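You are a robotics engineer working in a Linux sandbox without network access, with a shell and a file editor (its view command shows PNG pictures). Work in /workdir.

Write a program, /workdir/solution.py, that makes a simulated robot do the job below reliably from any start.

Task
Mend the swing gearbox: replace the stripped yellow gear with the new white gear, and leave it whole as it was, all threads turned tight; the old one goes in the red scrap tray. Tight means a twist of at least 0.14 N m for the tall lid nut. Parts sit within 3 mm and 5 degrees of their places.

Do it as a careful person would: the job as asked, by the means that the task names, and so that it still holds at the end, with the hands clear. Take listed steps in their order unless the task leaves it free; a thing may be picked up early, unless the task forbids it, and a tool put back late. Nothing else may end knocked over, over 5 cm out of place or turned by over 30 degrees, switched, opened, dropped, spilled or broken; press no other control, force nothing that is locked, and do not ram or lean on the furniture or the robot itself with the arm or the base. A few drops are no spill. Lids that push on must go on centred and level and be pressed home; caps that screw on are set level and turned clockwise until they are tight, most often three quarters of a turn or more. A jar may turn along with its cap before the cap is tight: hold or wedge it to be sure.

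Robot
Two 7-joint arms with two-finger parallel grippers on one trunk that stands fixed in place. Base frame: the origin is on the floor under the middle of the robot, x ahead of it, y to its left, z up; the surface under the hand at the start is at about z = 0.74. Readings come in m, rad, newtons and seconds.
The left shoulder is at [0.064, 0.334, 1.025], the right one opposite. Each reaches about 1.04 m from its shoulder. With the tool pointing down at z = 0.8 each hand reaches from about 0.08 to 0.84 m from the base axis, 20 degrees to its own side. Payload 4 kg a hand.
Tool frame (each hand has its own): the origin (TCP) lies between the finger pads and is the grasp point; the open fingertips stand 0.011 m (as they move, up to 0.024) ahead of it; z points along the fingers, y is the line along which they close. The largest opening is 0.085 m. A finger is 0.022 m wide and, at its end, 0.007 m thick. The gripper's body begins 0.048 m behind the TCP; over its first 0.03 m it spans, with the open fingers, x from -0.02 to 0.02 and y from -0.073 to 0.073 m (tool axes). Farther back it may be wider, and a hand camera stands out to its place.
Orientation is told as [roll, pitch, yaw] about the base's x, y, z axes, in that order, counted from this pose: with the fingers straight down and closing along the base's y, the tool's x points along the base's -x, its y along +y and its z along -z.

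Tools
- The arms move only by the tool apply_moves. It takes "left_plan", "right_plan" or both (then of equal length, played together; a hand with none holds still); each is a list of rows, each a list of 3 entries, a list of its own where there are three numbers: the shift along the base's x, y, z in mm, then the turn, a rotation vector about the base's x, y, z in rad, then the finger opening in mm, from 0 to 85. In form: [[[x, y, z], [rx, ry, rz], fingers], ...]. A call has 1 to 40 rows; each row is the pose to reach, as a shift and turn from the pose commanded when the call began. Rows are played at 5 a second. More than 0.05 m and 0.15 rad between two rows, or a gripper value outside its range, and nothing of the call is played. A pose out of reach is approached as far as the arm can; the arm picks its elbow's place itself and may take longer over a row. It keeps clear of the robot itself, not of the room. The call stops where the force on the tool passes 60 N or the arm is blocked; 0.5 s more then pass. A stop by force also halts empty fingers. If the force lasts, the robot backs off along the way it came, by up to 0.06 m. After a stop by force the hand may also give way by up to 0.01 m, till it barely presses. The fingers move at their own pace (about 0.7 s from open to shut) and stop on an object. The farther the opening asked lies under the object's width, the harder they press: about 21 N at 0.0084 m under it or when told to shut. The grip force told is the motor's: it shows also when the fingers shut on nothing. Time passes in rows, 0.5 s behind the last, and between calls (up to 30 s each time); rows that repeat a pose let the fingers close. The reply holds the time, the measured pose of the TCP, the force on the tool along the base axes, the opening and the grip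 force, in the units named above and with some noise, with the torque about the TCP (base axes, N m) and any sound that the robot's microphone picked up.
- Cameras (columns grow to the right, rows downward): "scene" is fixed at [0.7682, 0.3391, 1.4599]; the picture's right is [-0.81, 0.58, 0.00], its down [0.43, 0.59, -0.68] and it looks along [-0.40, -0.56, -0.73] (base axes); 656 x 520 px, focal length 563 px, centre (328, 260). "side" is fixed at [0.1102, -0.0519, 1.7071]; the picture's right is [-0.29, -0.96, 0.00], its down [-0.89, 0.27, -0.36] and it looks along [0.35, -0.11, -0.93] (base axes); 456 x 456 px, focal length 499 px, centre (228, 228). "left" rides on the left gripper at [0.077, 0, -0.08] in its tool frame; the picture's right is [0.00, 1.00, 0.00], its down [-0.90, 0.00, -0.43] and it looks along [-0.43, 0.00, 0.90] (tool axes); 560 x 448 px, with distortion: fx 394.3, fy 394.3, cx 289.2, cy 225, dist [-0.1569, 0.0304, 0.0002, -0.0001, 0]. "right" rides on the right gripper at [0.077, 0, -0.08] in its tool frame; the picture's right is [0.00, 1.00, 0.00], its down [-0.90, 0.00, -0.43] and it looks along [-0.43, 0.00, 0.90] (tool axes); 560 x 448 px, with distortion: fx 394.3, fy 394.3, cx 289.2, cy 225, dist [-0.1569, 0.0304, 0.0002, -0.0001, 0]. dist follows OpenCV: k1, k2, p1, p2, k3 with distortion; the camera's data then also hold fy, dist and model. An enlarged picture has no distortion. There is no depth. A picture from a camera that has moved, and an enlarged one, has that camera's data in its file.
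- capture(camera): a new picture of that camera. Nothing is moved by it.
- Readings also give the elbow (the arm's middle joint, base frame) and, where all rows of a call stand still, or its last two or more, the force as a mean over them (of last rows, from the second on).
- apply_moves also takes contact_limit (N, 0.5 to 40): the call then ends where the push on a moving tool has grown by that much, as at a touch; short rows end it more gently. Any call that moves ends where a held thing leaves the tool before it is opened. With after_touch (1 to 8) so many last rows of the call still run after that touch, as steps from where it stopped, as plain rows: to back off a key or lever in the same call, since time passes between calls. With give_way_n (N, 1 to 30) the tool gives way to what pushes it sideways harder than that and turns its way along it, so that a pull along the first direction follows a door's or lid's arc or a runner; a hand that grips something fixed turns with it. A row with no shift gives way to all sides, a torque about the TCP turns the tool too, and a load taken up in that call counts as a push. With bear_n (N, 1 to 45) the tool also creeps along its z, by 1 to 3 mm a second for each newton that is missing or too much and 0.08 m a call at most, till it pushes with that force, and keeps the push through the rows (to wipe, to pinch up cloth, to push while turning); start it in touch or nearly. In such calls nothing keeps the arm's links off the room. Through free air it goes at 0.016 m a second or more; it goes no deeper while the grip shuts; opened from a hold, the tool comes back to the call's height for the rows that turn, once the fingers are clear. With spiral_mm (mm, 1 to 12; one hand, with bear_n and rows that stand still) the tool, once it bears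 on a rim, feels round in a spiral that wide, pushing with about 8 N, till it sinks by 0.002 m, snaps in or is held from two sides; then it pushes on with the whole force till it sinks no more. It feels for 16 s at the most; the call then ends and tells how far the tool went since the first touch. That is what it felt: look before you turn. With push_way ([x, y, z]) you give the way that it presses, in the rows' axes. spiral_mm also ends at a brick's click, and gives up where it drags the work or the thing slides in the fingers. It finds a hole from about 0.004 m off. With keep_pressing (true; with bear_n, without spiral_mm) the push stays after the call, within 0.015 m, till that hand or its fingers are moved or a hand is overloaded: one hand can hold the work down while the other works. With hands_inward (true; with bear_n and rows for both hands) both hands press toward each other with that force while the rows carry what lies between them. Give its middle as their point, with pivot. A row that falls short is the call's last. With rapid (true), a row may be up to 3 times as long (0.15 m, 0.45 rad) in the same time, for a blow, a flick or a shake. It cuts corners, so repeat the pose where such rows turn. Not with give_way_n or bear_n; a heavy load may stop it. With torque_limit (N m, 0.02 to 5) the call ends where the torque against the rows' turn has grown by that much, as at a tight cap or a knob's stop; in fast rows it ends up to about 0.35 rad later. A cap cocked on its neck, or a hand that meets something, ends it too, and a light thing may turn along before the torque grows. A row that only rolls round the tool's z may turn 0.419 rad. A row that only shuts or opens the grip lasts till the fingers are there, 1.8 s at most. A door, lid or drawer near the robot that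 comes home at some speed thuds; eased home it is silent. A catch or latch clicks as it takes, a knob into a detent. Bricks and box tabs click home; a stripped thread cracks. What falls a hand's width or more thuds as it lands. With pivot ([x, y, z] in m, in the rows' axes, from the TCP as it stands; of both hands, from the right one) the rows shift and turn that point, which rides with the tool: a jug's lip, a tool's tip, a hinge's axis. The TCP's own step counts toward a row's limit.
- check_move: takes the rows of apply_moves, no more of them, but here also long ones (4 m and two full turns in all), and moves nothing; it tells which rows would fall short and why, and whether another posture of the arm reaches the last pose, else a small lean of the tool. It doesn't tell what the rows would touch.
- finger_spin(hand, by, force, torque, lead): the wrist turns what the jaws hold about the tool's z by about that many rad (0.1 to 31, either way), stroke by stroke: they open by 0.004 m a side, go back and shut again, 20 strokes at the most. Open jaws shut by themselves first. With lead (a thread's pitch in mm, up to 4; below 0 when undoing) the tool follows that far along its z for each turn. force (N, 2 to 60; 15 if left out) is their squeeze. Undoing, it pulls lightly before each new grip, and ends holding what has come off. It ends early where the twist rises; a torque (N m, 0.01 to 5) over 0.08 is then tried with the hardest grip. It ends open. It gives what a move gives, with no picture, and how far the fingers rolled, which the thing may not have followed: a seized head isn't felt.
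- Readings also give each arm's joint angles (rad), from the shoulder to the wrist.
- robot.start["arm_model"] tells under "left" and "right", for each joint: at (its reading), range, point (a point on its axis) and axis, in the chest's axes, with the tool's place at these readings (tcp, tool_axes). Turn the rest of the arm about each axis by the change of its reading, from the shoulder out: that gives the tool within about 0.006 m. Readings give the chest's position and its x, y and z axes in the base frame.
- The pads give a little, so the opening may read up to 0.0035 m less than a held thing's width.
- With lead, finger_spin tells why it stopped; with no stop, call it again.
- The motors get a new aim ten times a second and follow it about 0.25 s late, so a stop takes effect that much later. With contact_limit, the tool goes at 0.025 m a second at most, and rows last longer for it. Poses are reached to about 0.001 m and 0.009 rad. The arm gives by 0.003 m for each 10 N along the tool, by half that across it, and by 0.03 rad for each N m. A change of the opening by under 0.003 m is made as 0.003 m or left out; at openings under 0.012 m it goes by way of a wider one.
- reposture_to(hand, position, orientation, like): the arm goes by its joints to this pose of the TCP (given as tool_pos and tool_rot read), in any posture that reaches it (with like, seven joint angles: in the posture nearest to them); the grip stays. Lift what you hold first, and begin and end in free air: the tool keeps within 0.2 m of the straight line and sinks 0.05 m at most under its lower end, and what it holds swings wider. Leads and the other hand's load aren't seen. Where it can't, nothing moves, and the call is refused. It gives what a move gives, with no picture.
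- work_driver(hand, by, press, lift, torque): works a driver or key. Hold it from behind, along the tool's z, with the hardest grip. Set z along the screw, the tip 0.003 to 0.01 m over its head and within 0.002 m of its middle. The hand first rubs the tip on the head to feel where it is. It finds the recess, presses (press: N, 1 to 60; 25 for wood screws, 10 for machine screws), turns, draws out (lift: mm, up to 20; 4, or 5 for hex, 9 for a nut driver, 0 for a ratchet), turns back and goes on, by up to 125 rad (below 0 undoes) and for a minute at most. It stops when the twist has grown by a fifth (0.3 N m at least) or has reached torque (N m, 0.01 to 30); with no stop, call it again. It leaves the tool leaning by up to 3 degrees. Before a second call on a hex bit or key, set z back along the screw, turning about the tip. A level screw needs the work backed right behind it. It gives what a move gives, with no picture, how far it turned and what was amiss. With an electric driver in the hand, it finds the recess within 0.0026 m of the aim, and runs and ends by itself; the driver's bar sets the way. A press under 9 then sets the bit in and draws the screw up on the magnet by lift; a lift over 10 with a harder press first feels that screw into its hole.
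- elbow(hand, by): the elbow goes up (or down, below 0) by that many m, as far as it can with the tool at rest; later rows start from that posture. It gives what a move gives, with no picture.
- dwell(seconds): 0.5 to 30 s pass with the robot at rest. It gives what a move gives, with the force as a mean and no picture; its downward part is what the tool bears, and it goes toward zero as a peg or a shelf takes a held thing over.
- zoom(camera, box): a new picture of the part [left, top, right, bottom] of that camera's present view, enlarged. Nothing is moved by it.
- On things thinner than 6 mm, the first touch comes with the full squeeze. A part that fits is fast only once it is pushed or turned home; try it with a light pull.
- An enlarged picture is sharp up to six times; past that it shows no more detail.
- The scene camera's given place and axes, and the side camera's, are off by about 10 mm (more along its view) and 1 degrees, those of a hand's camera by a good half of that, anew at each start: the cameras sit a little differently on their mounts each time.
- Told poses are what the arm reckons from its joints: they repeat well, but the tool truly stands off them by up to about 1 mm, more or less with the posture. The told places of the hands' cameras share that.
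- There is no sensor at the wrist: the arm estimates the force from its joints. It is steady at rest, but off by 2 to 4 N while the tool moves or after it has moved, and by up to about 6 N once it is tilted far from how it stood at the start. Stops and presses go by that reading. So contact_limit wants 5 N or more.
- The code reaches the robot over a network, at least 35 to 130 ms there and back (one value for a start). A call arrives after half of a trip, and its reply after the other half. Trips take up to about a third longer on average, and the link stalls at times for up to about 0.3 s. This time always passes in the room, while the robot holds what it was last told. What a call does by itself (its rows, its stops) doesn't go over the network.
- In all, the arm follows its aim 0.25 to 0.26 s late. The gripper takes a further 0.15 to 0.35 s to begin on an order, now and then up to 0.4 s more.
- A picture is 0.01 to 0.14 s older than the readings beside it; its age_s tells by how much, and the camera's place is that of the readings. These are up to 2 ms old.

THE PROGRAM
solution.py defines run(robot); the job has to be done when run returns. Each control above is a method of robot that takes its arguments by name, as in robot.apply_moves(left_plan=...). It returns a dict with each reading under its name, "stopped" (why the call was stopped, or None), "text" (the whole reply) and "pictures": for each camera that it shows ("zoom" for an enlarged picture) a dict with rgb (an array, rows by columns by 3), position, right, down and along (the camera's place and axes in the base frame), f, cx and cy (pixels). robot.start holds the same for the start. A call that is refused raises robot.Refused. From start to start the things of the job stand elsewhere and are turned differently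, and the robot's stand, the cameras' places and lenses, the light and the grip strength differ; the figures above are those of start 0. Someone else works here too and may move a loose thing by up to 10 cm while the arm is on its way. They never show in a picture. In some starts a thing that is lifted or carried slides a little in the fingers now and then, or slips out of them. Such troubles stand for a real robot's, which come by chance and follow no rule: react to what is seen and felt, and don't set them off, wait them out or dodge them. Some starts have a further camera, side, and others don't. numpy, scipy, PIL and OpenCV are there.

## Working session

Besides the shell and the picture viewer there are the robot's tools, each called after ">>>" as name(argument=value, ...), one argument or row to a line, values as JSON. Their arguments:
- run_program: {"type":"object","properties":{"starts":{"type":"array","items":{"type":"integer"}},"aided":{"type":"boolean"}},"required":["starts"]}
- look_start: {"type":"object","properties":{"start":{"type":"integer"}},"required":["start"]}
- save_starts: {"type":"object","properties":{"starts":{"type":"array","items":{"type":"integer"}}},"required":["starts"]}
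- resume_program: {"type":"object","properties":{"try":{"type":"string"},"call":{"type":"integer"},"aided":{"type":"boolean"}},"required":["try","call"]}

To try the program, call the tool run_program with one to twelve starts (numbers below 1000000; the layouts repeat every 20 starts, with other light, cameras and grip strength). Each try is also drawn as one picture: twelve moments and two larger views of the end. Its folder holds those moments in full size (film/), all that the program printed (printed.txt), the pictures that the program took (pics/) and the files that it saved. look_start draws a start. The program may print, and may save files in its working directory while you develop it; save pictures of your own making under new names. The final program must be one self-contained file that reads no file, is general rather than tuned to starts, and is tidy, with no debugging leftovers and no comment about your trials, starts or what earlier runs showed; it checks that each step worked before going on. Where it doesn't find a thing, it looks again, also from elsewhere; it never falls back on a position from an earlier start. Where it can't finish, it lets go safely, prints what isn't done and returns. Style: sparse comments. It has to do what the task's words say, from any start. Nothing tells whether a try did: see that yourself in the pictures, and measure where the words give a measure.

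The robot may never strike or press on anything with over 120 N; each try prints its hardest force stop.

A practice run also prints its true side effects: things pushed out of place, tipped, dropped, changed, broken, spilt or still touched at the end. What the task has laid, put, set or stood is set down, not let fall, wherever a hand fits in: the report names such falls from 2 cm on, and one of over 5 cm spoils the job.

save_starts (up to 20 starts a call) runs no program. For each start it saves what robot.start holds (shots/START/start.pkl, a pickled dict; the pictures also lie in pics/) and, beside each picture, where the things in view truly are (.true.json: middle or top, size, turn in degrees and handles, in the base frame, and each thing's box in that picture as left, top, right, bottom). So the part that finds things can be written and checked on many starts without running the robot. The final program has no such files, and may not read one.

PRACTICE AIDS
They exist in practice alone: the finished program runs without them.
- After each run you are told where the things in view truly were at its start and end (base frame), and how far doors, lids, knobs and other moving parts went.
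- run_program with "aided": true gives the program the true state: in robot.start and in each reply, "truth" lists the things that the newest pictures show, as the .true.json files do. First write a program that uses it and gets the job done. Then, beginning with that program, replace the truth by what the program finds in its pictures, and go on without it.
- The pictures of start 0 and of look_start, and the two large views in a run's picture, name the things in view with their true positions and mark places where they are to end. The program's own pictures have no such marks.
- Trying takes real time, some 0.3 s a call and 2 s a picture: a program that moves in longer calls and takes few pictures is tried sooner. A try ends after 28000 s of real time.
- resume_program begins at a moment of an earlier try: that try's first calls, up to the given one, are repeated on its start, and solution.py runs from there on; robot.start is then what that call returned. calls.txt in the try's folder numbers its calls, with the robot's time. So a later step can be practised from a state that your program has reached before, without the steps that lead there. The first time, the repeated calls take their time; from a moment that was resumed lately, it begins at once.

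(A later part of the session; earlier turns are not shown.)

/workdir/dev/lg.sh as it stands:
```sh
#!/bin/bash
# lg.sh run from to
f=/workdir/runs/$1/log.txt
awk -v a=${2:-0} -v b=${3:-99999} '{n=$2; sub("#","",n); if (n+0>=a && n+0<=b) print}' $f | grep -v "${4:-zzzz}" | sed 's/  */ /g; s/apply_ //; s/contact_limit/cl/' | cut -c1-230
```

>>> run_program(
  starts=[2,3,5,6,7,9,11,12,13,14,15,16],
  aided=true,
)

```text
start 2: the program ran to its end; ended at 476 s after 249 calls; force stops 0; side effects: gb worn gear was dropped, not set down; picture: runs/026_start2/film.png
truly, at the start (base frame, m): new white gear middle [0.347, 0.011, 0.757], turned 45.0 degrees; gearbox lid middle [0.39, -0.157, 0.816], turned -90.0 degrees; tall lid nut middle [0.39, -0.108, 0.822], turned -90.0 degrees; tall lid nut middle [0.39, -0.206, 0.822], turned -90.0 degrees; blue swing knob middle [0.39, -0.15, 0.851], turned -90.0 degrees; scrap top [0.383, -0.32, 0.744], turned -95.0 degrees; table fan motor middle [0.439, -0.147, 0.795], turned -90.0 degrees; red scrap tray middle [0.383, -0.32, 0.754], turned -95.0 degrees; gearbox parts board middle [0.444, 0.066, 0.75], turned -80.0 degrees; gearbox leaflet middle [0.676, -0.033, 0.873], turned -89.0 degrees
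truly, at the end (base frame, m): black crank gear middle [0.39, -0.177, 0.8], turned -90.0 degrees; new white gear middle [0.347, 0.011, 0.757], turned 45.0 degrees; clutch spring middle [0.294, -0.061, 0.746], turned -20.0 degrees; gearbox lid middle [0.419, -0.035, 0.771], turned -83.0 degrees; tall lid nut middle [0.426, -0.029, 0.761], turned 108.0 degrees; tall lid nut middle [0.489, -0.014, 0.76], turned 19.0 degrees; blue swing knob middle [0.316, 0.088, 0.75], turned 33.0 degrees; stripped yellow gear middle [0.388, -0.324, 0.754], turned -55.0 degrees; scrap top [0.383, -0.32, 0.744], turned -95.0 degrees; table fan motor middle [0.439, -0.147, 0.795], turned -90.0 degrees; red scrap tray middle [0.383, -0.32, 0.754], turned -95.0 degrees; gearbox parts board middle [0.444, 0.066, 0.75], turned -80.0 degrees; gearbox leaflet middle [0.676, -0.033, 0.873], turned -89.0 degrees; red work shorts middle [0.437, 0.395, 0.767], its own corners (two of the hem, then the upper outer ends) [[0.48, 0.357, 0.741], [0.475, 0.484, 0.741], [0.477, 0.425, 0.753], [0.526, 0.395, 0.741]], the middle of its top edge [0.461, 0.536, 0.774], 24% lying open
The gearbox is mended.
t=476 elbow -0.40 calls 249

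start 3: the program ran to its end; ended at 513 s after 269 calls; force stops 0; side effects: none; picture: runs/026_start3/film.png
truly, at the start (base frame, m): new white gear middle [0.332, 0.106, 0.758], turned 44.0 degrees; gearbox lid middle [0.39, -0.157, 0.816], turned -90.0 degrees; tall lid nut middle [0.39, -0.108, 0.822], turned -90.0 degrees; tall lid nut middle [0.39, -0.206, 0.822], turned -90.0 degrees; blue swing knob middle [0.39, -0.15, 0.851], turned -90.0 degrees; scrap top [0.344, -0.333, 0.744], turned -116.0 degrees; red scrap tray middle [0.344, -0.333, 0.754], turned -116.0 degrees; table fan motor middle [0.439, -0.147, 0.795], turned -90.0 degrees; gearbox parts board middle [0.422, 0.052, 0.75], turned -113.0 degrees; gearbox leaflet middle [0.718, -0.091, 0.873], turned -83.0 degrees
truly, at the end (base frame, m): new white gear middle [0.332, 0.106, 0.758], turned 44.0 degrees; gearbox lid middle [0.401, -0.132, 0.83], turned -100.0 degrees; tall lid nut middle [0.421, -0.05, 0.76], turned 116.0 degrees; tall lid nut middle [0.466, -0.009, 0.773], turned 16.0 degrees; blue swing knob middle [0.289, 0.279, 0.75], turned 135.0 degrees; stripped yellow gear middle [0.39, -0.15, 0.802], turned -90.0 degrees; scrap top [0.344, -0.333, 0.744], turned -116.0 degrees; table fan motor middle [0.439, -0.147, 0.795], turned -90.0 degrees; gearbox parts board middle [0.422, 0.052, 0.75], turned -113.0 degrees; gearbox leaflet middle [0.73, -0.094, 0.873], turned -82.0 degrees; red scrap tray middle [0.344, -0.333, 0.754], turned -116.0 degrees; red work shorts middle [0.437, 0.395, 0.767], its own corners (two of the hem, then the upper outer ends) [[0.48, 0.357, 0.741], [0.475, 0.484, 0.741], [0.478, 0.425, 0.753], [0.526, 0.395, 0.741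]], the middle of its top edge [0.461, 0.536, 0.774], 24% lying open
The gearbox is mended.
t=512 elbow -0.34 calls 269

start 5: the program ran to its end; ended at 473 s after 272 calls; force stops 0; side effects: none; picture: runs/026_start5/film.png
truly, at the start (base frame, m): new white gear middle [0.259, -0.259, 0.75], turned -43.0 degrees; gearbox lid middle [0.39, -0.257, 0.816], turned -90.0 degrees; tall lid nut middle [0.39, -0.208, 0.822], turned -90.0 degrees; tall lid nut middle [0.39, -0.306, 0.822], turned -90.0 degrees; blue swing knob middle [0.39, -0.25, 0.851], turned -90.0 degrees; scrap top [0.308, -0.426, 0.744], turned -70.0 degrees; gearbox leaflet middle [0.675, -0.164, 0.873], turned -89.0 degrees; gearbox parts board middle [0.355, -0.065, 0.75], turned -90.0 degrees; table fan motor middle [0.439, -0.247, 0.795], turned -90.0 degrees; red scrap tray middle [0.308, -0.426, 0.754], turned -70.0 degrees
truly, at the end (base frame, m): black crank gear middle [0.391, -0.281, 0.8], turned -89.0 degrees; new white gear middle [0.259, -0.259, 0.75], turned -43.0 degrees; gearbox lid middle [0.377, -0.236, 0.827], turned -64.0 degrees; tall lid nut middle [0.417, -0.031, 0.772], turned -46.0 degrees; tall lid nut middle [0.527, -0.09, 0.748], turned -48.0 degrees; blue swing knob middle [0.302, -0.051, 0.764], turned -173.0 degrees; stripped yellow gear middle [0.39, -0.254, 0.802], turned -89.0 degrees; scrap top [0.308, -0.426, 0.744], turned -70.0 degrees; table fan motor middle [0.439, -0.25, 0.795], turned -89.0 degrees; red scrap tray middle [0.308, -0.426, 0.754], turned -70.0 degrees; gearbox parts board middle [0.355, -0.065, 0.75], turned -90.0 degrees; gearbox leaflet middle [0.675, -0.164, 0.873], turned -89.0 degrees; red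 work shorts middle [0.437, 0.295, 0.767], its own corners (two of the hem, then the upper outer ends) [[0.48, 0.257, 0.741], [0.475, 0.384, 0.741], [0.478, 0.325, 0.753], [0.526, 0.295, 0.741]], the middle of its top edge [0.461, 0.436, 0.774], 24% lying open
The gearbox is mended.
t=473 elbow -0.62 calls 272

start 6: the program ran to its end; ended at 525 s after 262 calls; force stops 0; side effects: gb worn gear was dropped, not set down; picture: runs/026_start6/film.png
truly, at the start (base frame, m): new white gear middle [0.296, 0.022, 0.762], turned -97.0 degrees; gearbox lid middle [0.39, -0.157, 0.816], turned -90.0 degrees; tall lid nut middle [0.39, -0.108, 0.822], turned -90.0 degrees; tall lid nut middle [0.39, -0.206, 0.822], turned -90.0 degrees; blue swing knob middle [0.39, -0.15, 0.851], turned -90.0 degrees; scrap top [0.301, -0.34, 0.744], turned -80.0 degrees; gearbox leaflet middle [0.741, -0.083, 0.873], turned -82.0 degrees; table fan motor middle [0.439, -0.147, 0.795], turned -90.0 degrees; gearbox parts board middle [0.333, 0.065, 0.75], turned -106.0 degrees; red scrap tray middle [0.301, -0.34, 0.754], turned -80.0 degrees
truly, at the end (base frame, m): black crank gear middle [0.39, -0.177, 0.8], turned -90.0 degrees; new white gear middle [0.282, 0.037, 0.762], turned -115.0 degrees; clutch spring middle [0.339, 0.03, 0.758], turned 19.0 degrees; gearbox lid middle [0.275, -0.016, 0.758], turned 171.0 degrees; tall lid nut middle [0.371, -0.051, 0.749], turned 160.0 degrees; tall lid nut middle [0.384, 0.011, 0.773], turned -61.0 degrees; blue swing knob middle [0.271, 0.072, 0.764], turned 151.0 degrees; stripped yellow gear middle [0.296, -0.313, 0.754], turned -54.0 degrees; scrap top [0.301, -0.34, 0.744], turned -80.0 degrees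; gearbox parts board middle [0.333, 0.065, 0.75], turned -106.0 degrees; table fan motor middle [0.439, -0.147, 0.795], turned -90.0 degrees; red scrap tray middle [0.301, -0.34, 0.754], turned -80.0 degrees; gearbox leaflet middle [0.741, -0.083, 0.873], turned -82.0 degrees; red work shorts middle [0.437, 0.395, 0.767], its own corners (two of the hem, then the upper outer ends) [[0.48, 0.357, 0.741], [0.475, 0.484, 0.741], [0.477, 0.425, 0.753], [0.526, 0.395, 0.741]], the middle of its top edge [0.461, 0.536, 0.774], 24% lying open
The gearbox is mended.
t=525 elbow -0.34 calls 262

start 7: the program ran to its end; ended at 493 s after 240 calls; force stops 0; side effects: gb worn gear was dropped, not set down; picture: runs/026_start7/film.png
truly, at the start (base frame, m): new white gear middle [0.311, -0.121, 0.75], turned -99.0 degrees; gearbox lid middle [0.39, -0.157, 0.816], turned -90.0 degrees; tall lid nut middle [0.39, -0.108, 0.822], turned -90.0 degrees; tall lid nut middle [0.39, -0.206, 0.822], turned -90.0 degrees; blue swing knob middle [0.39, -0.15, 0.851], turned -90.0 degrees; scrap top [0.396, -0.326, 0.744], turned -127.0 degrees; red scrap tray middle [0.396, -0.326, 0.754], turned -127.0 degrees; gearbox leaflet middle [0.731, -0.103, 0.873], turned -92.0 degrees; table fan motor middle [0.439, -0.147, 0.795], turned -90.0 degrees; gearbox parts board middle [0.355, 0.035, 0.75], turned -90.0 degrees
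truly, at the end (base frame, m): black crank gear middle [0.39, -0.177, 0.8], turned -90.0 degrees; new white gear middle [0.32, -0.111, 0.75], turned -84.0 degrees; clutch spring middle [0.316, -0.039, 0.746], turned 101.0 degrees; gearbox lid middle [0.363, -0.027, 0.77], turned -86.0 degrees; tall lid nut middle [0.417, 0.077, 0.772], turned -57.0 degrees; tall lid nut middle [0.412, -0.052, 0.76], turned -15.0 degrees; blue swing knob middle [0.322, 0.006, 0.764], turned -154.0 degrees; stripped yellow gear middle [0.396, -0.294, 0.754], turned -60.0 degrees; scrap top [0.396, -0.326, 0.744], turned -127.0 degrees; red scrap tray middle [0.396, -0.326, 0.754], turned -127.0 degrees; table fan motor middle [0.439, -0.147, 0.795], turned -90.0 degrees; gearbox parts board middle [0.355, 0.035, 0.75], turned -90.0 degrees; gearbox leaflet middle [0.731, -0.103, 0.873], turned -92.0 degrees; red work shorts middle [0.437, 0.395, 0.767], its own corners (two of the hem, then the upper outer ends) [[0.48, 0.357, 0.741], [0.475, 0.484, 0.741], [0.478, 0.425, 0.753], [0.526, 0.395, 0.741]], the middle of its top edge [0.461, 0.536, 0.774], 24% lying open
The gearbox is mended.
t=492 elbow -0.40 calls 240

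start 9: the program ran to its end; ended at 508 s after 249 calls; force stops 2, the hardest at 76 N; side effects: gb worn gear was dropped, not set down; picture: runs/026_start9/film.png
truly, at the start (base frame, m): new white gear middle [0.355, 0.016, 0.762], turned -160.0 degrees; gearbox lid middle [0.39, -0.157, 0.816], turned -90.0 degrees; tall lid nut middle [0.39, -0.108, 0.822], turned -90.0 degrees; tall lid nut middle [0.39, -0.206, 0.822], turned -90.0 degrees; blue swing knob middle [0.39, -0.15, 0.851], turned -90.0 degrees; scrap top [0.427, -0.387, 0.744], turned -61.0 degrees; gearbox parts board middle [0.348, 0.056, 0.75], turned -125.0 degrees; table fan motor middle [0.439, -0.147, 0.795], turned -90.0 degrees; red scrap tray middle [0.427, -0.387, 0.754], turned -61.0 degrees; gearbox leaflet middle [0.683, -0.196, 0.873], turned -88.0 degrees
truly, at the end (base frame, m): black crank gear middle [0.39, -0.177, 0.8], turned -90.0 degrees; new white gear middle [0.351, 0.014, 0.762], turned 179.0 degrees; clutch spring middle [0.301, 0.051, 0.758], turned 179.0 degrees; gearbox lid middle [0.287, -0.04, 0.758], turned -170.0 degrees; tall lid nut middle [0.422, 0.054, 0.772], turned -43.0 degrees; tall lid nut middle [0.374, -0.014, 0.772], turned -70.0 degrees; blue swing knob middle [0.26, -0.166, 0.75], turned 151.0 degrees; stripped yellow gear middle [0.43, -0.394, 0.754], turned -64.0 degrees; scrap top [0.427, -0.387, 0.744], turned -61.0 degrees; gearbox parts board middle [0.348, 0.056, 0.75], turned -125.0 degrees; table fan motor middle [0.439, -0.147, 0.795], turned -90.0 degrees; red work shorts middle [0.437, 0.395, 0.767], its own corners (two of the hem, then the upper outer ends) [[0.48, 0.357, 0.741], [0.475, 0.484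, 0.741], [0.478, 0.425, 0.753], [0.526, 0.395, 0.741]], the middle of its top edge [0.461, 0.536, 0.774], 24% lying open; red scrap tray middle [0.427, -0.387, 0.754], turned -61.0 degrees; gearbox leaflet middle [0.683, -0.196, 0.873], turned -88.0 degrees
The gearbox is mended.
t=507 elbow -0.34 calls 249

start 11: the program ran to its end; ended at 511 s after 254 calls; force stops 0; side effects: none; picture: runs/026_start11/film.png
truly, at the start (base frame, m): new white gear middle [0.314, -0.069, 0.75], turned -126.0 degrees; gearbox lid middle [0.39, -0.157, 0.816], turned -90.0 degrees; tall lid nut middle [0.39, -0.108, 0.822], turned -90.0 degrees; tall lid nut middle [0.39, -0.206, 0.822], turned -90.0 degrees; blue swing knob middle [0.39, -0.15, 0.851], turned -90.0 degrees; scrap top [0.379, -0.375, 0.744], turned -113.0 degrees; red scrap tray middle [0.379, -0.375, 0.754], turned -113.0 degrees; gearbox leaflet middle [0.677, -0.14, 0.873], turned -79.0 degrees; table fan motor middle [0.439, -0.147, 0.795], turned -90.0 degrees; gearbox parts board middle [0.355, 0.035, 0.75], turned -90.0 degrees
truly, at the end (base frame, m): black crank gear middle [0.39, -0.177, 0.8], turned -90.0 degrees; new white gear middle [0.233, -0.109, 0.75], turned -105.0 degrees; clutch spring middle [0.311, -0.118, 0.746], turned 41.0 degrees; gearbox lid middle [0.379, -0.087, 0.79], turned -100.0 degrees; tall lid nut middle [0.41, 0.023, 0.772], turned 16.0 degrees; tall lid nut middle [0.371, -0.109, 0.756], turned 80.0 degrees; blue swing knob middle [0.335, -0.153, 0.752], turned 17.0 degrees; stripped yellow gear middle [0.377, -0.347, 0.754], turned -58.0 degrees; scrap top [0.379, -0.375, 0.744], turned -113.0 degrees; red scrap tray middle [0.379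, -0.375, 0.754], turned -113.0 degrees; table fan motor middle [0.439, -0.147, 0.795], turned -90.0 degrees; gearbox leaflet middle [0.677, -0.14, 0.873], turned -79.0 degrees; red work shorts middle [0.437, 0.395, 0.767], its own corners (two of the hem, then the upper outer ends) [[0.48, 0.357, 0.741], [0.475, 0.484, 0.741], [0.477, 0.425, 0.753], [0.526, 0.395, 0.741]], the middle of its top edge [0.461, 0.536, 0.774], 24% lying open; gearbox parts board middle [0.355, 0.035, 0.75], turned -90.0 degrees
The gearbox is mended.
t=511 elbow -0.39 calls 254

start 12: the program ran to its end; ended at 502 s after 246 calls; force stops 0; side effects: gb worn gear was dropped, not set down; picture: runs/026_start12/film.png
truly, at the start (base frame, m): new white gear middle [0.297, -0.184, 0.75], turned 138.0 degrees; gearbox lid middle [0.39, -0.157, 0.816], turned -90.0 degrees; tall lid nut middle [0.39, -0.108, 0.822], turned -90.0 degrees; tall lid nut middle [0.39, -0.206, 0.822], turned -90.0 degrees; blue swing knob middle [0.39, -0.15, 0.851], turned -90.0 degrees; scrap top [0.455, -0.353, 0.744], turned -96.0 degrees; gearbox leaflet middle [0.686, -0.092, 0.873], turned -104.0 degrees; red scrap tray middle [0.455, -0.353, 0.754], turned -96.0 degrees; table fan motor middle [0.439, -0.147, 0.795], turned -90.0 degrees; gearbox parts board middle [0.355, 0.035, 0.75], turned -90.0 degrees
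truly, at the end (base frame, m): black crank gear middle [0.39, -0.177, 0.8], turned -90.0 degrees; new white gear middle [0.322, -0.169, 0.75], turned -168.0 degrees; clutch spring middle [0.293, 0.001, 0.758], turned -113.0 degrees; gearbox lid middle [0.356, 0.006, 0.77], turned -92.0 degrees; tall lid nut middle [0.426, -0.045, 0.749], turned 36.0 degrees; tall lid nut middle [0.292, -0.057, 0.748], turned 110.0 degrees; blue swing knob middle [0.288, 0.091, 0.762], turned 171.0 degrees; stripped yellow gear middle [0.434, -0.327, 0.755], turned 44.0 degrees; scrap top [0.455, -0.353, 0.744], turned -96.0 degrees; red scrap tray middle [0.455, -0.353, 0.754], turned -96.0 degrees; table fan motor middle [0.439, -0.147, 0.795], turned -90.0 degrees; gearbox leaflet middle [0.686, -0.092, 0.873], turned -104.0 degrees; red work shorts middle [0.437, 0.395, 0.767], its own corners (two of the hem, then the upper outer ends) [[0.48, 0.357, 0.741], [0.475, 0.484, 0.741], [0.478, 0.425, 0.753], [0.526, 0.395, 0.741]], the middle of its top edge [0.461, 0.536, 0.774], 24% lying open; gearbox parts board middle [0.355, 0.035, 0.75], turned -90.0 degrees
The gearbox is mended.
t=502 elbow -0.41 calls 246

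start 13: the program ran to its end; ended at 482 s after 239 calls; force stops 0; side effects: gb worn gear was dropped, not set down; picture: runs/026_start13/film.png
truly, at the start (base frame, m): new white gear middle [0.35, 0.063, 0.762], turned 58.0 degrees; gearbox lid middle [0.39, -0.157, 0.816], turned -90.0 degrees; tall lid nut middle [0.39, -0.108, 0.822], turned -90.0 degrees; tall lid nut middle [0.39, -0.206, 0.822], turned -90.0 degrees; blue swing knob middle [0.39, -0.15, 0.851], turned -90.0 degrees; scrap top [0.498, -0.37, 0.744], turned -100.0 degrees; table fan motor middle [0.439, -0.147, 0.795], turned -90.0 degrees; gearbox parts board middle [0.335, 0.08, 0.75], turned -123.0 degrees; red scrap tray middle [0.498, -0.37, 0.754], turned -100.0 degrees; gearbox leaflet middle [0.723, -0.171, 0.873], turned -98.0 degrees
truly, at the end (base frame, m): black crank gear middle [0.39, -0.177, 0.8], turned -90.0 degrees; new white gear middle [0.342, 0.068, 0.762], turned -111.0 degrees; clutch spring middle [0.278, 0.063, 0.758], turned -139.0 degrees; gearbox lid middle [0.359, -0.044, 0.769], turned -107.0 degrees; tall lid nut middle [0.397, -0.058, 0.76], turned 121.0 degrees; tall lid nut middle [0.229, -0.288, 0.748], turned 125.0 degrees; blue swing knob middle [0.293, -0.087, 0.75], turned 170.0 degrees; stripped yellow gear middle [0.452, -0.29, 0.75], turned -65.0 degrees; scrap top [0.498, -0.37, 0.744], turned -100.0 degrees; gearbox parts board middle [0.335, 0.08, 0.75], turned -123.0 degrees; table fan motor middle [0.439, -0.147, 0.795], turned -90.0 degrees; red work shorts middle [0.437, 0.395, 0.767], its own corners (two of the hem, then the upper outer ends) [[0.48, 0.357, 0.741], [0.475, 0.484, 0.741], [0.478, 0.425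, 0.753], [0.526, 0.395, 0.741]], the middle of its top edge [0.461, 0.536, 0.774], 24% lying open
The gearbox is mended.
t=482 elbow -0.39 calls 239

start 14: the program ran to its end; ended at 503 s after 242 calls; force stops 0; side effects: gb worn gear was dropped, not set down; picture: runs/026_start14/film.png
truly, at the start (base frame, m): new white gear middle [0.382, 0.069, 0.762], turned 91.0 degrees; gearbox lid middle [0.39, -0.157, 0.816], turned -90.0 degrees; tall lid nut middle [0.39, -0.108, 0.822], turned -90.0 degrees; tall lid nut middle [0.39, -0.206, 0.822], turned -90.0 degrees; blue swing knob middle [0.39, -0.15, 0.851], turned -90.0 degrees; scrap top [0.454, -0.355, 0.744], turned -71.0 degrees; red scrap tray middle [0.454, -0.355, 0.754], turned -71.0 degrees; gearbox parts board middle [0.473, 0.043, 0.75], turned -72.0 degrees; table fan motor middle [0.439, -0.147, 0.795], turned -90.0 degrees; gearbox leaflet middle [0.733, -0.208, 0.873], turned -87.0 degrees
truly, at the end (base frame, m): black crank gear middle [0.39, -0.177, 0.8], turned -91.0 degrees; new white gear middle [0.38, 0.029, 0.762], turned 152.0 degrees; gearbox lid middle [0.478, 0.039, 0.77], turned -69.0 degrees; tall lid nut middle [0.506, 0.083, 0.772], turned 8.0 degrees; tall lid nut middle [0.405, -0.097, 0.756], turned 21.0 degrees; blue swing knob middle [0.431, 0.237, 0.752], turned 104.0 degrees; stripped yellow gear middle [0.529, -0.412, 0.75], turned -160.0 degrees; scrap top [0.454, -0.355, 0.744], turned -71.0 degrees; red scrap tray middle [0.454, -0.355, 0.754], turned -71.0 degrees; gearbox leaflet middle [0.733, -0.208, 0.873], turned -87.0 degrees; table fan motor middle [0.439, -0.147, 0.795], turned -90.0 degrees; red work shorts middle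 [0.437, 0.395, 0.767], its own corners (two of the hem, then the upper outer ends) [[0.48, 0.357, 0.741], [0.475, 0.484, 0.741], [0.478, 0.425, 0.753], [0.526, 0.395, 0.741]], the middle of its top edge [0.461, 0.536, 0.774], 24% lying open
The gearbox is mended.
t=503 elbow -0.40 calls 242

start 15: the program ran to its end; ended at 510 s after 254 calls; force stops 0; side effects: gb worn gear was dropped, not set down; picture: runs/026_start15/film.png
truly, at the start (base frame, m): new white gear middle [0.413, -0.002, 0.762], turned -17.0 degrees; gearbox lid middle [0.39, -0.157, 0.816], turned -90.0 degrees; tall lid nut middle [0.39, -0.108, 0.822], turned -90.0 degrees; tall lid nut middle [0.39, -0.206, 0.822], turned -90.0 degrees; blue swing knob middle [0.39, -0.15, 0.851], turned -90.0 degrees; gearbox leaflet middle [0.705, -0.078, 0.873], turned -87.0 degrees; table fan motor middle [0.439, -0.147, 0.795], turned -90.0 degrees; gearbox parts board middle [0.397, 0.056, 0.75], turned -78.0 degrees; red scrap tray middle [0.483, -0.378, 0.754], turned -80.0 degrees
truly, at the end (base frame, m): black crank gear middle [0.39, -0.177, 0.8], turned -90.0 degrees; new white gear middle [0.306, -0.081, 0.75], turned -77.0 degrees; gearbox lid middle [0.402, 0.05, 0.77], turned -78.0 degrees; tall lid nut middle [0.447, 0.1, 0.772], turned -5.0 degrees; tall lid nut middle [0.432, -0.083, 0.768], turned 107.0 degrees; blue swing knob middle [0.351, -0.003, 0.764], turned -154.0 degrees; stripped yellow gear middle [0.479, -0.355, 0.754], turned -61.0 degrees; scrap top [0.483, -0.378, 0.744], turned -80.0 degrees; red scrap tray middle [0.483, -0.378, 0.754], turned -80.0 degrees; table fan motor middle [0.439, -0.147, 0.795], turned -90.0 degrees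; gearbox leaflet middle [0.705, -0.078, 0.873], turned -87.0 degrees; red work shorts middle [0.437, 0.395, 0.767], its own corners (two of the hem, then the upper outer ends) [[0.48, 0.357, 0.741], [0.475, 0.484, 0.741], [0.477, 0.425, 0.753], [0.526, 0.395, 0.741]], the middle of its top edge [0.461, 0.536, 0.774], 24% lying open
The gearbox is mended.
t=510 elbow -0.38 calls 254

start 16: the program ran to its end; ended at 503 s after 267 calls; force stops 0; side effects: none; picture: runs/026_start16/film.png
truly, at the start (base frame, m): new white gear middle [0.405, 0.055, 0.762], turned -49.0 degrees; gearbox lid middle [0.39, -0.157, 0.816], turned -90.0 degrees; tall lid nut middle [0.39, -0.108, 0.822], turned -90.0 degrees; tall lid nut middle [0.39, -0.206, 0.822], turned -90.0 degrees; blue swing knob middle [0.39, -0.15, 0.851], turned -90.0 degrees; scrap top [0.413, -0.321, 0.744], turned -108.0 degrees; gearbox leaflet middle [0.65, -0.065, 0.873], turned -90.0 degrees; table fan motor middle [0.439, -0.147, 0.795], turned -90.0 degrees; red scrap tray middle [0.413, -0.321, 0.754], turned -108.0 degrees; gearbox parts board middle [0.359, 0.085, 0.75], turned -102.0 degrees
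truly, at the end (base frame, m): black crank gear middle [0.39, -0.177, 0.8], turned -90.0 degrees; new white gear middle [0.41, 0.054, 0.762], turned -56.0 degrees; clutch spring middle [0.292, 0.066, 0.758], turned -37.0 degrees; gearbox lid middle [0.364, 0.047, 0.77], turned -102.0 degrees; tall lid nut middle [0.405, -0.023, 0.76], turned 105.0 degrees; tall lid nut middle [0.343, -0.026, 0.748], turned -162.0 degrees; blue swing knob middle [0.368, -0.075, 0.76], turned -110.0 degrees; stripped yellow gear middle [0.409, -0.321, 0.754], turned -52.0 degrees; scrap top [0.413, -0.321, 0.744], turned -108.0 degrees; gearbox parts board middle [0.359, 0.085, 0.75], turned -102.0 degrees; table fan motor middle [0.439, -0.147, 0.795], turned -90.0 degrees; gearbox leaflet middle [0.65, -0.065, 0.873], turned -90.0 degrees; red scrap tray middle [0.413, -0.321, 0.754], turned -108.0 degrees; red work shorts middle [0.437, 0.395, 0.767], its own corners (two of the hem, then the upper outer ends) [[0.48, 0.357, 0.741], [0.475, 0.484, 0.741], [0.477, 0.425, 0.753], [0.526, 0.395, 0.741]], the middle of its top edge [0.461, 0.536, 0.774], 24% lying open
The gearbox is mended.
t=503 elbow -0.42 calls 267
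```

```bash
cd /workdir; grep -H "NATURAL\|TROUBLE\|left the tool" runs/026_*/log.txt | cut -c1-200; grep -h -A3 "CHECK" runs/026_start2/log.txt | cut -c1-700 | head -8; grep -h RESTS runs/026_*/log.txt | awk '{$1="";$2="";$3="";print}' | sed 's/\[.*\]//' | awk '{t=$NF; $NF=""; $(NF-1)=""; a[$0]=a[$0]" "t} END{for(k in a) print k":"a[k]}'; grep -h "force on the tool passed\|60 N\|leant\|blocked" runs/026_*/log.txt | cut -c1-300 | head -20; ls runs/026_*/grip0.pkl
```

```text
runs/026_start16/log.txt: 440.5 #192 TROUBLE the new gear could not be taken
runs/026_start2/log.txt: 412.9 #174 TROUBLE the new gear could not be taken
runs/026_start3/log.txt: 467.9 #221 TROUBLE the spring was not found
runs/026_start5/log.txt: 415.9 #206 TROUBLE the spring was not found
  51.5 #37 CHECK {'stopped': None, 'text': 'every row is in reach', 'every row is in reach': '', 'truth': [{'name': 'new white gear', 'centre': [0.347, 0.011, 0.757], 'size': [0.031, 0.031, 0.02], 'yaw': 45.0, 'tilt': 38, 'foot_top_z': [0.737, 0.778]}, {'name': 'gearbox lid', 'centre': [0.39, -0.157, 0.816], 'size': [0.112, 0.046, 0.037], 'yaw': -90.0, 'tilt': 0, 'foot_top_z': [0.798, 0.835]}, {'name': 'tall lid nut', 'centre': [0.39, -0.108, 0.822], 'size': [0.02, 0.02, 0.04], 'yaw': -90.0, 'tilt': 0, 'foot_top_z': [0.802, 0.842]}, {'name': 'tall lid nut', 'centre': [0.39, -0.206, 0.822], 'size': [0.02, 0.02, 0.04], 'yaw': -90.0, 'tilt': 0, 'foot_top_z': [0.802, 0.842]}, {'name': 'blue swin
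  51.5 #38      every row is in reach
  51.5 #38 CHECK {'stopped': None, 'text': 'every row is in reach', 'every row is in reach': '', 'truth': [{'name': 'new white gear', 'centre': [0.347, 0.011, 0.757], 'size': [0.031, 0.031, 0.02], 'yaw': 45.0, 'tilt': 38, 'foot_top_z': [0.737, 0.778]}, {'name': 'gearbox lid', 'centre': [0.39, -0.157, 0.816], 'size': [0.112, 0.046, 0.037], 'yaw': -90.0, 'tilt': 0, 'foot_top_z': [0.798, 0.835]}, {'name': 'tall lid nut', 'centre': [0.39, -0.108, 0.822], 'size': [0.02, 0.02, 0.04], 'yaw': -90.0, 'tilt': 0, 'foot_top_z': [0.802, 0.842]}, {'name': 'tall lid nut', 'centre': [0.39, -0.206, 0.822], 'size': [0.02, 0.02, 0.04], 'yaw': -90.0, 'tilt': 0, 'foot_top_z': [0.802, 0.842]}, {'name': 'blue swin
  51.5 #38 take knob
  57.1 #39      apply_ 14  [ 390.1 -149.9  902. ] [-0.005, 0.004, 3.142] F [-0.1 -0.6 -0.6] Tz -0.02 w46.4 g0 ey-0.27 q7 -0.51
  57.1 #40       look 18 pose-aim [-0.32  0.12 -0.23] [ 3. -3.  0.]
new white gear  : 0 0 0 0 0 0 38 41 0 0 0 0
blue swing knob  : 180 90 90 180 0 0 90 90 0 180 0 90
clutch spring  : 180 0 0 90 0 0 0 90 90 0
stripped yellow gear  : 0 126 0 0 0 0 0 0 0 0 0
tall lid nut  : 0 81 84 81 0 81 0 81 0 0 0 81 9 0 0 13 0 81 83 14 0 0 0 0
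gearbox lid  : 43 0 3 0 0 0 9 48 38 168 0 180
 206.3 #85      apply_ 12  [ 389.8 -305.   899.5] [0.002, 0.004, -3.126] F [-1.8 -0.1 -0.8] Tz -0.03 w42.9 g0 ey-0.61 q7 -1.43 the right upper arm leant on something, up to 24 N
 207.9 #86      apply_ 5 {'contact_limit': 10} [ 389.6 -306.7  879.7] [0.0, 0.0, -3.135] F [-1.7  0.7 -0.2] Tz 0.08 w42.9 g0 ey-0.61 q7 -1.41 the right upper arm leant on something, up to 28 N
 223.5 #92      apply_ 34  [ 391.8 -310.7  857.3] [-0.003, -0.021, -0.611] F [-3.6  3.4 -0.5] Tz 0.02 w19.6 g18 ey-0.62 q7 1.13 the right upper arm leant on something, up to 64 N hardest press of base, trunk or arm so far: 63 N stops so far: 1 stopped in row 34 (right hand): the arm was blocked (upp
 225.3 #93      apply_ 2  [ 391.7 -310.7  857.3] [-0.004, -0.023, -0.613] F [-1.6  0.7 -0.5] Tz 0.01 w31.4 g0 ey-0.62 q7 1.11 the right upper arm leant on something, up to 8 N hardest press of base, trunk or arm so far: 63 N stops so far: 1
 241.9 #96      apply_ 34  [ 392.3 -310.6  857.7] [-0.007, -0.023, -0.453] F [-3.4  2.2  2.1] Tz 0.05 w19.2 g18 ey-0.62 q7 1.28 the right upper arm leant on something, up to 50 N hardest press of base, trunk or arm so far: 63 N stops so far: 2 stopped in row 34 (right hand): the arm was blocked (upp
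 260.2 #100      apply_ 34  [ 391.2 -309.9  857.5] [-0.007, -0.017, -0.391] F [-1.7  3.  -0.5] Tz 0.03 w19.6 g18 ey-0.62 q7 1.33 the right upper arm leant on something, up to 58 N hardest press of base, trunk or arm so far: 63 N stops so far: 2
 261.5 #101      apply_ 2  [ 390.2 -308.1  859.7] [-0.004, -0.014, -0.388] F [-0.9  0.6  0.3] Tz -0.03 w31.4 g0 ey-0.62 q7 1.33 the right upper arm leant on something, up to 58 N hardest press of base, trunk or arm so far: 63 N stops so far: 2
 268.9 #102      apply_ 34  [ 390.  -306.9  857.4] [-0.003, -0.002, 0.897] F [-3.   0.8 -1.6] Tz 0.11 w31.4 g0 ey-0.43 q7 -2.83 the right upper arm leant on something, up to 33 N hardest press of base, trunk or arm so far: 63 N stops so far: 2
 278.0 #104      apply_ 34  [ 391.4 -309.9  858.2] [-0.005, -0.017, -0.389] F [ 0.1  1.3 -0.1] Tz 0.0 w20.0 g19 ey-0.62 q7 1.33 the right upper arm leant on something, up to 49 N hardest press of base, trunk or arm so far: 63 N stops so far: 2
 279.4 #105      apply_ 2  [ 390.9 -309.9  859.8] [-0.007, -0.012, -0.391] F [-0.7 -0.7  2.6] Tz 0.01 w30.7 g0 ey-0.62 q7 1.34 the right upper arm leant on something, up to 52 N hardest press of base, trunk or arm so far: 63 N stops so far: 2
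 286.7 #106      apply_ 34  [ 389.7 -307.   857.6] [-0.004, -0.002, 0.897] F [-0.6  1.2 -0.1] Tz 0.16 w30.7 g0 ey-0.43 q7 -2.84 the right upper arm leant on something, up to 32 N hardest press of base, trunk or arm so far: 63 N stops so far: 2
 296.1 #108      apply_ 34  [ 392.4 -310.9  859.1] [-0.009, -0.026, -0.417] F [-3.6  3.1 -0.8] Tz 0.15 w19.2 g17 ey-0.62 q7 1.31 the right upper arm leant on something, up to 68 N hardest press of base, trunk or arm so far: 66 N stops so far: 3 stopped in row 34 (right hand): the arm was blocked (up
 298.1 #109      apply_ 2  [ 392.5 -311.   859.1] [-0.009, -0.03, -0.417] F [-1.8  0.5  0.6] Tz 0.16 w31.4 g0 ey-0.62 q7 1.30 the right upper arm leant on something, up to 10 N hardest press of base, trunk or arm so far: 66 N stops so far: 3
 405.5 #153      apply_ 17  [ 430.5 -381.4  911.6] [-0.072, 0.011, 2.862] F [ 1.9 -1.9 -5.4] Tz -0.01 w84.3 g0 ey-0.30 q7 0.23 stops so far: 1, the hardest at 60 N stopped in row 6 (right hand): the force on the tool passed its limit at 60 N (the readings are from after the stop); the commanded pose
 406.8 #154      apply_ 3  [ 429.3 -374.5  917.2] [-0.127, -0.002, 2.866] F [ 10.3   7.4 -47.4] Tz 0.32 w79.2 g0 ey-0.31 q7 0.28 stops so far: 1, the hardest at 60 N
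 411.7 #156      apply_ 12  [355.6  11.9 908.8] [0.038, 0.018, 1.428] F [-0.9 -0.9 -0.2] Tz 0.02 w31.5 g0 ey-0.05 q7 -1.93 stops so far: 1, the hardest at 60 N
 416.9 #157      apply_ 19 {'contact_limit': 10} [355.3  12.4 822.6] [0.037, 0.016, 1.428] F [ 1.  -0.7 -0.2] Tz -0.09 w31.5 g0 ey-0.02 q7 -1.82 stops so far: 1, the hardest at 60 N
 418.4 #160      apply_ 2  [355.3  13.5 816. ] [0.024, 0.01, 1.433] F [ 0.5 -0.2  1.9] Tz -0.05 w19.5 g0 ey-0.01 q7 -1.81 stops so far: 1, the hardest at 60 N
 420.4 #161      apply_ 7 {'contact_limit': 7} [355.3  13.7 790.9] [0.024, 0.01, 1.433] F [ 0.8 -0.1  1.6] Tz -0.08 w19.5 g0 ey-0.01 q7 -1.78 stops so far: 1, the hardest at 60 N
 421.7 #162      apply_ 3  [355.   13.9 816.8] [0.023, 0.008, 1.433] F [-0.1 -0.2 -0.4] Tz -0.13 w19.5 g0 ey-0.02 q7 -1.82 stops so far: 1, the hardest at 60 N
runs/026_start12/grip0.pkl
runs/026_start3/grip0.pkl
runs/026_start6/grip0.pkl
```

```bash
cd /workdir && dev/lg.sh 026_start5 0 92 "fit \|look \|TRUE\|CHECK" | cut -c1-150 | grep "ey-\|ey0\|DROP\|take" | awk 'NR<36 || NR>58' | sed 's/F \[.*Tz [-0-9.]*//' ; echo; dev/lg.sh 026_start9 148 156 "fit \|look " | cut -c1-260; for r in runs/026_*; do echo -n "$r "; grep -m1 "take knob" -A1 $r/log.txt | tail -1 | grep -o "ey.*"; done
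```

```text
 5.2 #1 0 [ 412.3 -481.2 1125.9] [0.0, -0.002, -0.002]  w85.1 g0 ey-0.31 q7 -2.56 left joints allow a turn about the tool's z 
 8.1 #2 repost 0 [ 389.7 -296.3 1076.7] [-0.003, 0.352, 1.571]  w85.1 g0 ey-0.28 q7 -1.90
 9.0 #3 2 {'cl': 10} [ 390.5 -297.1 1076.8] [0.004, 0.347, 1.571]  w85.1 g0 ey-0.28 q7 -1.89
 11.2 #5 8 [ 390.3 -126.6 1076. ] [0.004, 0.347, 1.571]  w85.1 g0 ey-0.18 q7 -2.11
 13.5 #7 8 [ 389.8 43.4 1076.4] [0.002, 0.349, 1.571]  w85.1 g0 ey-0.07 q7 -2.26
 19.8 #9 12 [ 383.7 -259.6 912.9] [0.0, -0.002, 1.569]  w85.1 g0 ey-0.26 q7 -1.52
 21.6 #11 6 [ 385.4 -232.1 917.8] [0.003, 0.35, 1.571]  w85.1 g0 ey-0.16 q7 -1.94
 24.4 #13 11 [ 413.7 -250.2 925.7] [0.299, 0.002, 2.173]  w85.1 g0 ey-0.21 q7 -1.05
 27.4 #15 12 [ 393.9 -258.5 930.9] [0.0, 0.004, 3.14]  w85.1 g0 ey-0.29 q7 -0.10
 30.9 #17 14 [ 384.1 -250.4 930.8] [-0.002, 0.005, -1.571]  w85.1 g0 ey-0.31 q7 1.36
 33.9 #19 12 [ 367.8 -270.9 987.2] [0.0, 0.347, -2.541]  w85.1 g0 ey-0.34 q7 0.76
 38.9 #21 10 [ 340.8 -425.2 905.8] [0.0, 0.051, -3.14]  w85.1 g0 ey-0.34 q7 0.45
 43.2 #23 14 [353.8 -96. 905.5] [0.002, 0.044, 1.571]  w85.1 g0 ey-0.13 q7 -1.77
 45.3 #25 7 [355. -5. 898.1] [0.002, 0.602, 1.573]  w85.1 g0 ey0.02 q7 -2.15
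 48.9 #27 11 [ 280.2 -258.9 1077. ] [0.0, 0.352, 1.567]  w85.1 g0 ey-0.41 q7 -2.58
 51.9 #30 8 [ 258.1 -207.7 901.5] [-0.002, 0.55, 1.571]  w85.1 g0 ey-0.10 q7 -2.14
 54.2 #33 7 [ 258.1 -285.2 907.7] [0.0, 0.049, 1.569]  w85.1 g0 ey-0.40 q7 -2.21
 54.2 #37 take knob
 59.9 #38 14 [ 390.5 -249.7 902.6] [-0.004, 0.002, 3.14]  w46.2 g0 ey-0.51 q7 -1.11
 62.0 #41 2 [ 390. -250.3 902.2] [0.0, -0.002, -3.138]  w34.4 g0 ey-0.51 q7 -1.11
 64.0 #42 7 {'cl': 7} [ 390. -250.2 874.1] [0.0, -0.002, -3.137]  w34.4 g0 ey-0.51 q7 -1.16
 65.6 #43 2 [ 390. -250.1 874.2] [-0.001, -0.002, -3.137]  w20.0 g19 ey-0.51 q7 -1.16
 67.5 #44 7 {'cl': 14} [ 389.5 -250. 899.8] [0.0, -0.002, -3.138]  w20.0 g20 ey-0.51 q7 -1.11 heard: pop
 67.5 #44 -> take knob None [ 389.05 -249.9 864.95] r[0.001, 0.0, 0.002]
 70.9 #45 16 [301.9 -51.1 911.4] [0.005, -0.011, 1.714]  w20.0 g19 ey-0.34 q7 -3.06 right hand out of reach, approached as far 
 70.9 #45 DROP knob from [301.9 -51.1 911.4]
 73.5 #46 dwell 0 {'seconds': 2} [301.9 -51.3 911.3] [0.005, -0.011, 1.714]  w20.0 g19 ey-0.34 q7 -3.05
 76.5 #47 7 [ 301.9 -88.7 1034.9] [-0.005, 0.201, 1.566]  w85.1 g0 ey-0.34 q7 -3.04 heard: thud
 76.5 #48 take lid nut
 80.6 #49 14 [ 388.4 -207.7 897.5] [-0.005, -0.002, -3.134]  w42.9 g0 ey-0.52 q7 -1.53
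 82.2 #50 5 {'cl': 10} [ 388.8 -207.6 879.7] [-0.003, 0.0, -3.138]  w42.9 g0 ey-0.52 q7 -1.56
 86.8 #53 17 [ 389.6 -208.1 880.2] [-0.004, 0.005, 0.899]  w30.7 g0 ey-0.38 q7 -3.07
 88.7 #54 7 {'cl': 7} [ 389.4 -208.5 855.6] [-0.002, 0.005, 0.9]  w30.7 g0 ey-0.37 q7 -3.06
 90.1 #55 2 [ 389.2 -208.4 855.7] [-0.002, 0.005, 0.9]  w19.6 g18 ey-0.37 q7 -3.06
 97.4 #56 34 [ 389.1 -207.9 856.7] [0.005, 0.0, -0.375]  w19.6 g18 ey-0.52 q7 1.14
 189.8 #79 2 [ 389.6 -209.1 930. ] [0.002, 0.0, -0.386]  w20.0 g19 ey-0.52 q7 1.19
 196.9 #80 33 [416.4 -31.8 930.1] [-0.002, -0.003, 1.717]  w20.0 g18 ey-0.35 q7 -2.99 right hand out of reach, approached as
 196.9 #80 DROP lid nut from [416.4 -31.8 930.1]
 199.5 #81 dwell 0 {'seconds': 2} [416.4 -31.8 929.9] [-0.004, -0.003, 1.719]  w20.0 g20 ey-0.35 q7 -2.99
 201.4 #82 6 [416.7 -44.8 959.5] [-0.005, 0.042, 1.674]  w85.1 g0 ey-0.35 q7 -2.97 right hand out of reach, approached as fa
 202.6 #83 3 [416.4 -44.4 984.1] [-0.003, 0.044, 1.674]  w85.1 g0 ey-0.34 q7 -2.91
 202.6 #84 take lid nut
 206.3 #85 12 [ 389.8 -305. 899.5] [0.002, 0.004, -3.126]  w42.9 g0 ey-0.61 q7 -1.43 the right upper arm leant on something
 207.9 #86 5 {'cl': 10} [ 389.6 -306.7 879.7] [0.0, 0.0, -3.135]  w42.9 g0 ey-0.61 q7 -1.41 the right upper arm leant on some
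 212.2 #89 17 [ 389.3 -306.9 879.3] [-0.002, 0.003, 0.904]  w30.7 g0 ey-0.49 q7 -3.06
 214.2 #90 7 {'cl': 7} [ 389.2 -306.6 855.8] [0.0, 0.005, 0.906]  w30.7 g0 ey-0.45 q7 -2.94
 215.8 #91 2 [ 389.5 -306.6 855.9] [-0.002, -0.002, 0.901]  w19.6 g18 ey-0.45 q7 -2.95
 223.5 #92 34 [ 391.8 -310.7 857.3] [-0.003, -0.021, -0.611]  w19.6 g18 ey-0.62 q7 1.13 the right upper arm leant on somethin

 391.0 #148 TRUE black crank gear (0.39, -0.177, 0.8) -90.0 1
 391.0 #148 16 {'cl': 7} [ 390. -149.9 826.3] [0.004, -0.002, 2.967] F [-1.1 -0.9 2.7] Tz 0.0 w19.2 g0 ey-0.19 q7 -0.35 stopped in row 16 (right hand): TOUCH lies on the row's line, as far along as the tool got
 392.8 #149 TRUE black crank gear (0.39, -0.177, 0.8) -90.0 0
 392.8 #149 2 [ 390. -149.9 826.3] [0.004, -0.002, 2.967] F [-0.8 -1. 1.8] Tz 0.01 w14.7 g21 ey-0.19 q7 -0.35
 397.3 #150 TRUE stripped yellow gear (0.389, -0.15, 0.875) -90.0 0
 397.3 #150 19 {'cl': 14} [ 389.5 -150.3 898.8] [0.004, -0.002, 2.967] F [1.1 0.1 1.2] Tz 0.08 w14.7 g21 ey-0.22 q7 -0.45
 397.3 #150 -> take old gear None [ 389.46 -150.43 864.49] r[0.001, 0.002, -0.036]
 401.1 #151 TRUE stripped yellow gear (0.43, -0.394, 0.754) -64.0 0
 401.1 #151 13 [ 426.3 -387.7 861.9] [0.003, 0.0, -3.067] F [-0.9 0.1 0.7] Tz -0.03 w20.7 g0 ey-0.30 q7 0.53 heard: thud
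 401.1 #151 DROP old gear from [ 426.3 -387.7 861.9]
 403.8 #152 dwell 0 {'seconds': 2} [ 426.4 -387.7 862. ] [0.003, 0.0, -3.067] F [-0.6 0.2 0.7] Tz -0.03 w20.7 g0 ey-0.30 q7 0.53
 405.5 #153 17 [ 430.5 -381.4 911.6] [-0.072, 0.011, 2.862] F [ 1.9 -1.9 -5.4] Tz -0.01 w84.3 g0 ey-0.30 q7 0.23 stops so far: 1, the hardest at 60 N stopped in row 6 (right hand): the force on the tool passed its limit at 60 N (t
 406.8 #154 3 [ 429.3 -374.5 917.2] [-0.127, -0.002, 2.866] F [ 10.3 7.4 -47.4] Tz 0.32 w79.2 g0 ey-0.31 q7 0.28 stops so far: 1, the hardest at 60 N
 406.8 #155 take new gear
 411.7 #156 12 [355.6 11.9 908.8] [0.038, 0.018, 1.428] F [-0.9 -0.9 -0.2] Tz 0.02 w31.5 g0 ey-0.05 q7 -1.93 stops so far: 1, the hardest at 60 N
runs/026_start11 ey-0.21 q7 -0.21
runs/026_start12 ey-0.21 q7 -0.24
runs/026_start13 ey-0.22 q7 -0.27
runs/026_start14 ey-0.27 q7 -0.53
runs/026_start15 ey-0.22 q7 -0.28
runs/026_start16 ey-0.28 q7 -0.55
runs/026_start2 ey-0.27 q7 -0.51
runs/026_start3 ey-0.21 q7 -0.24
runs/026_start5 ey-0.51 q7 -1.11
runs/026_start6 ey-0.21 q7 -0.25
runs/026_start7 ey-0.21 q7 -0.23
runs/026_start9 ey-0.19 q7 -0.13
```

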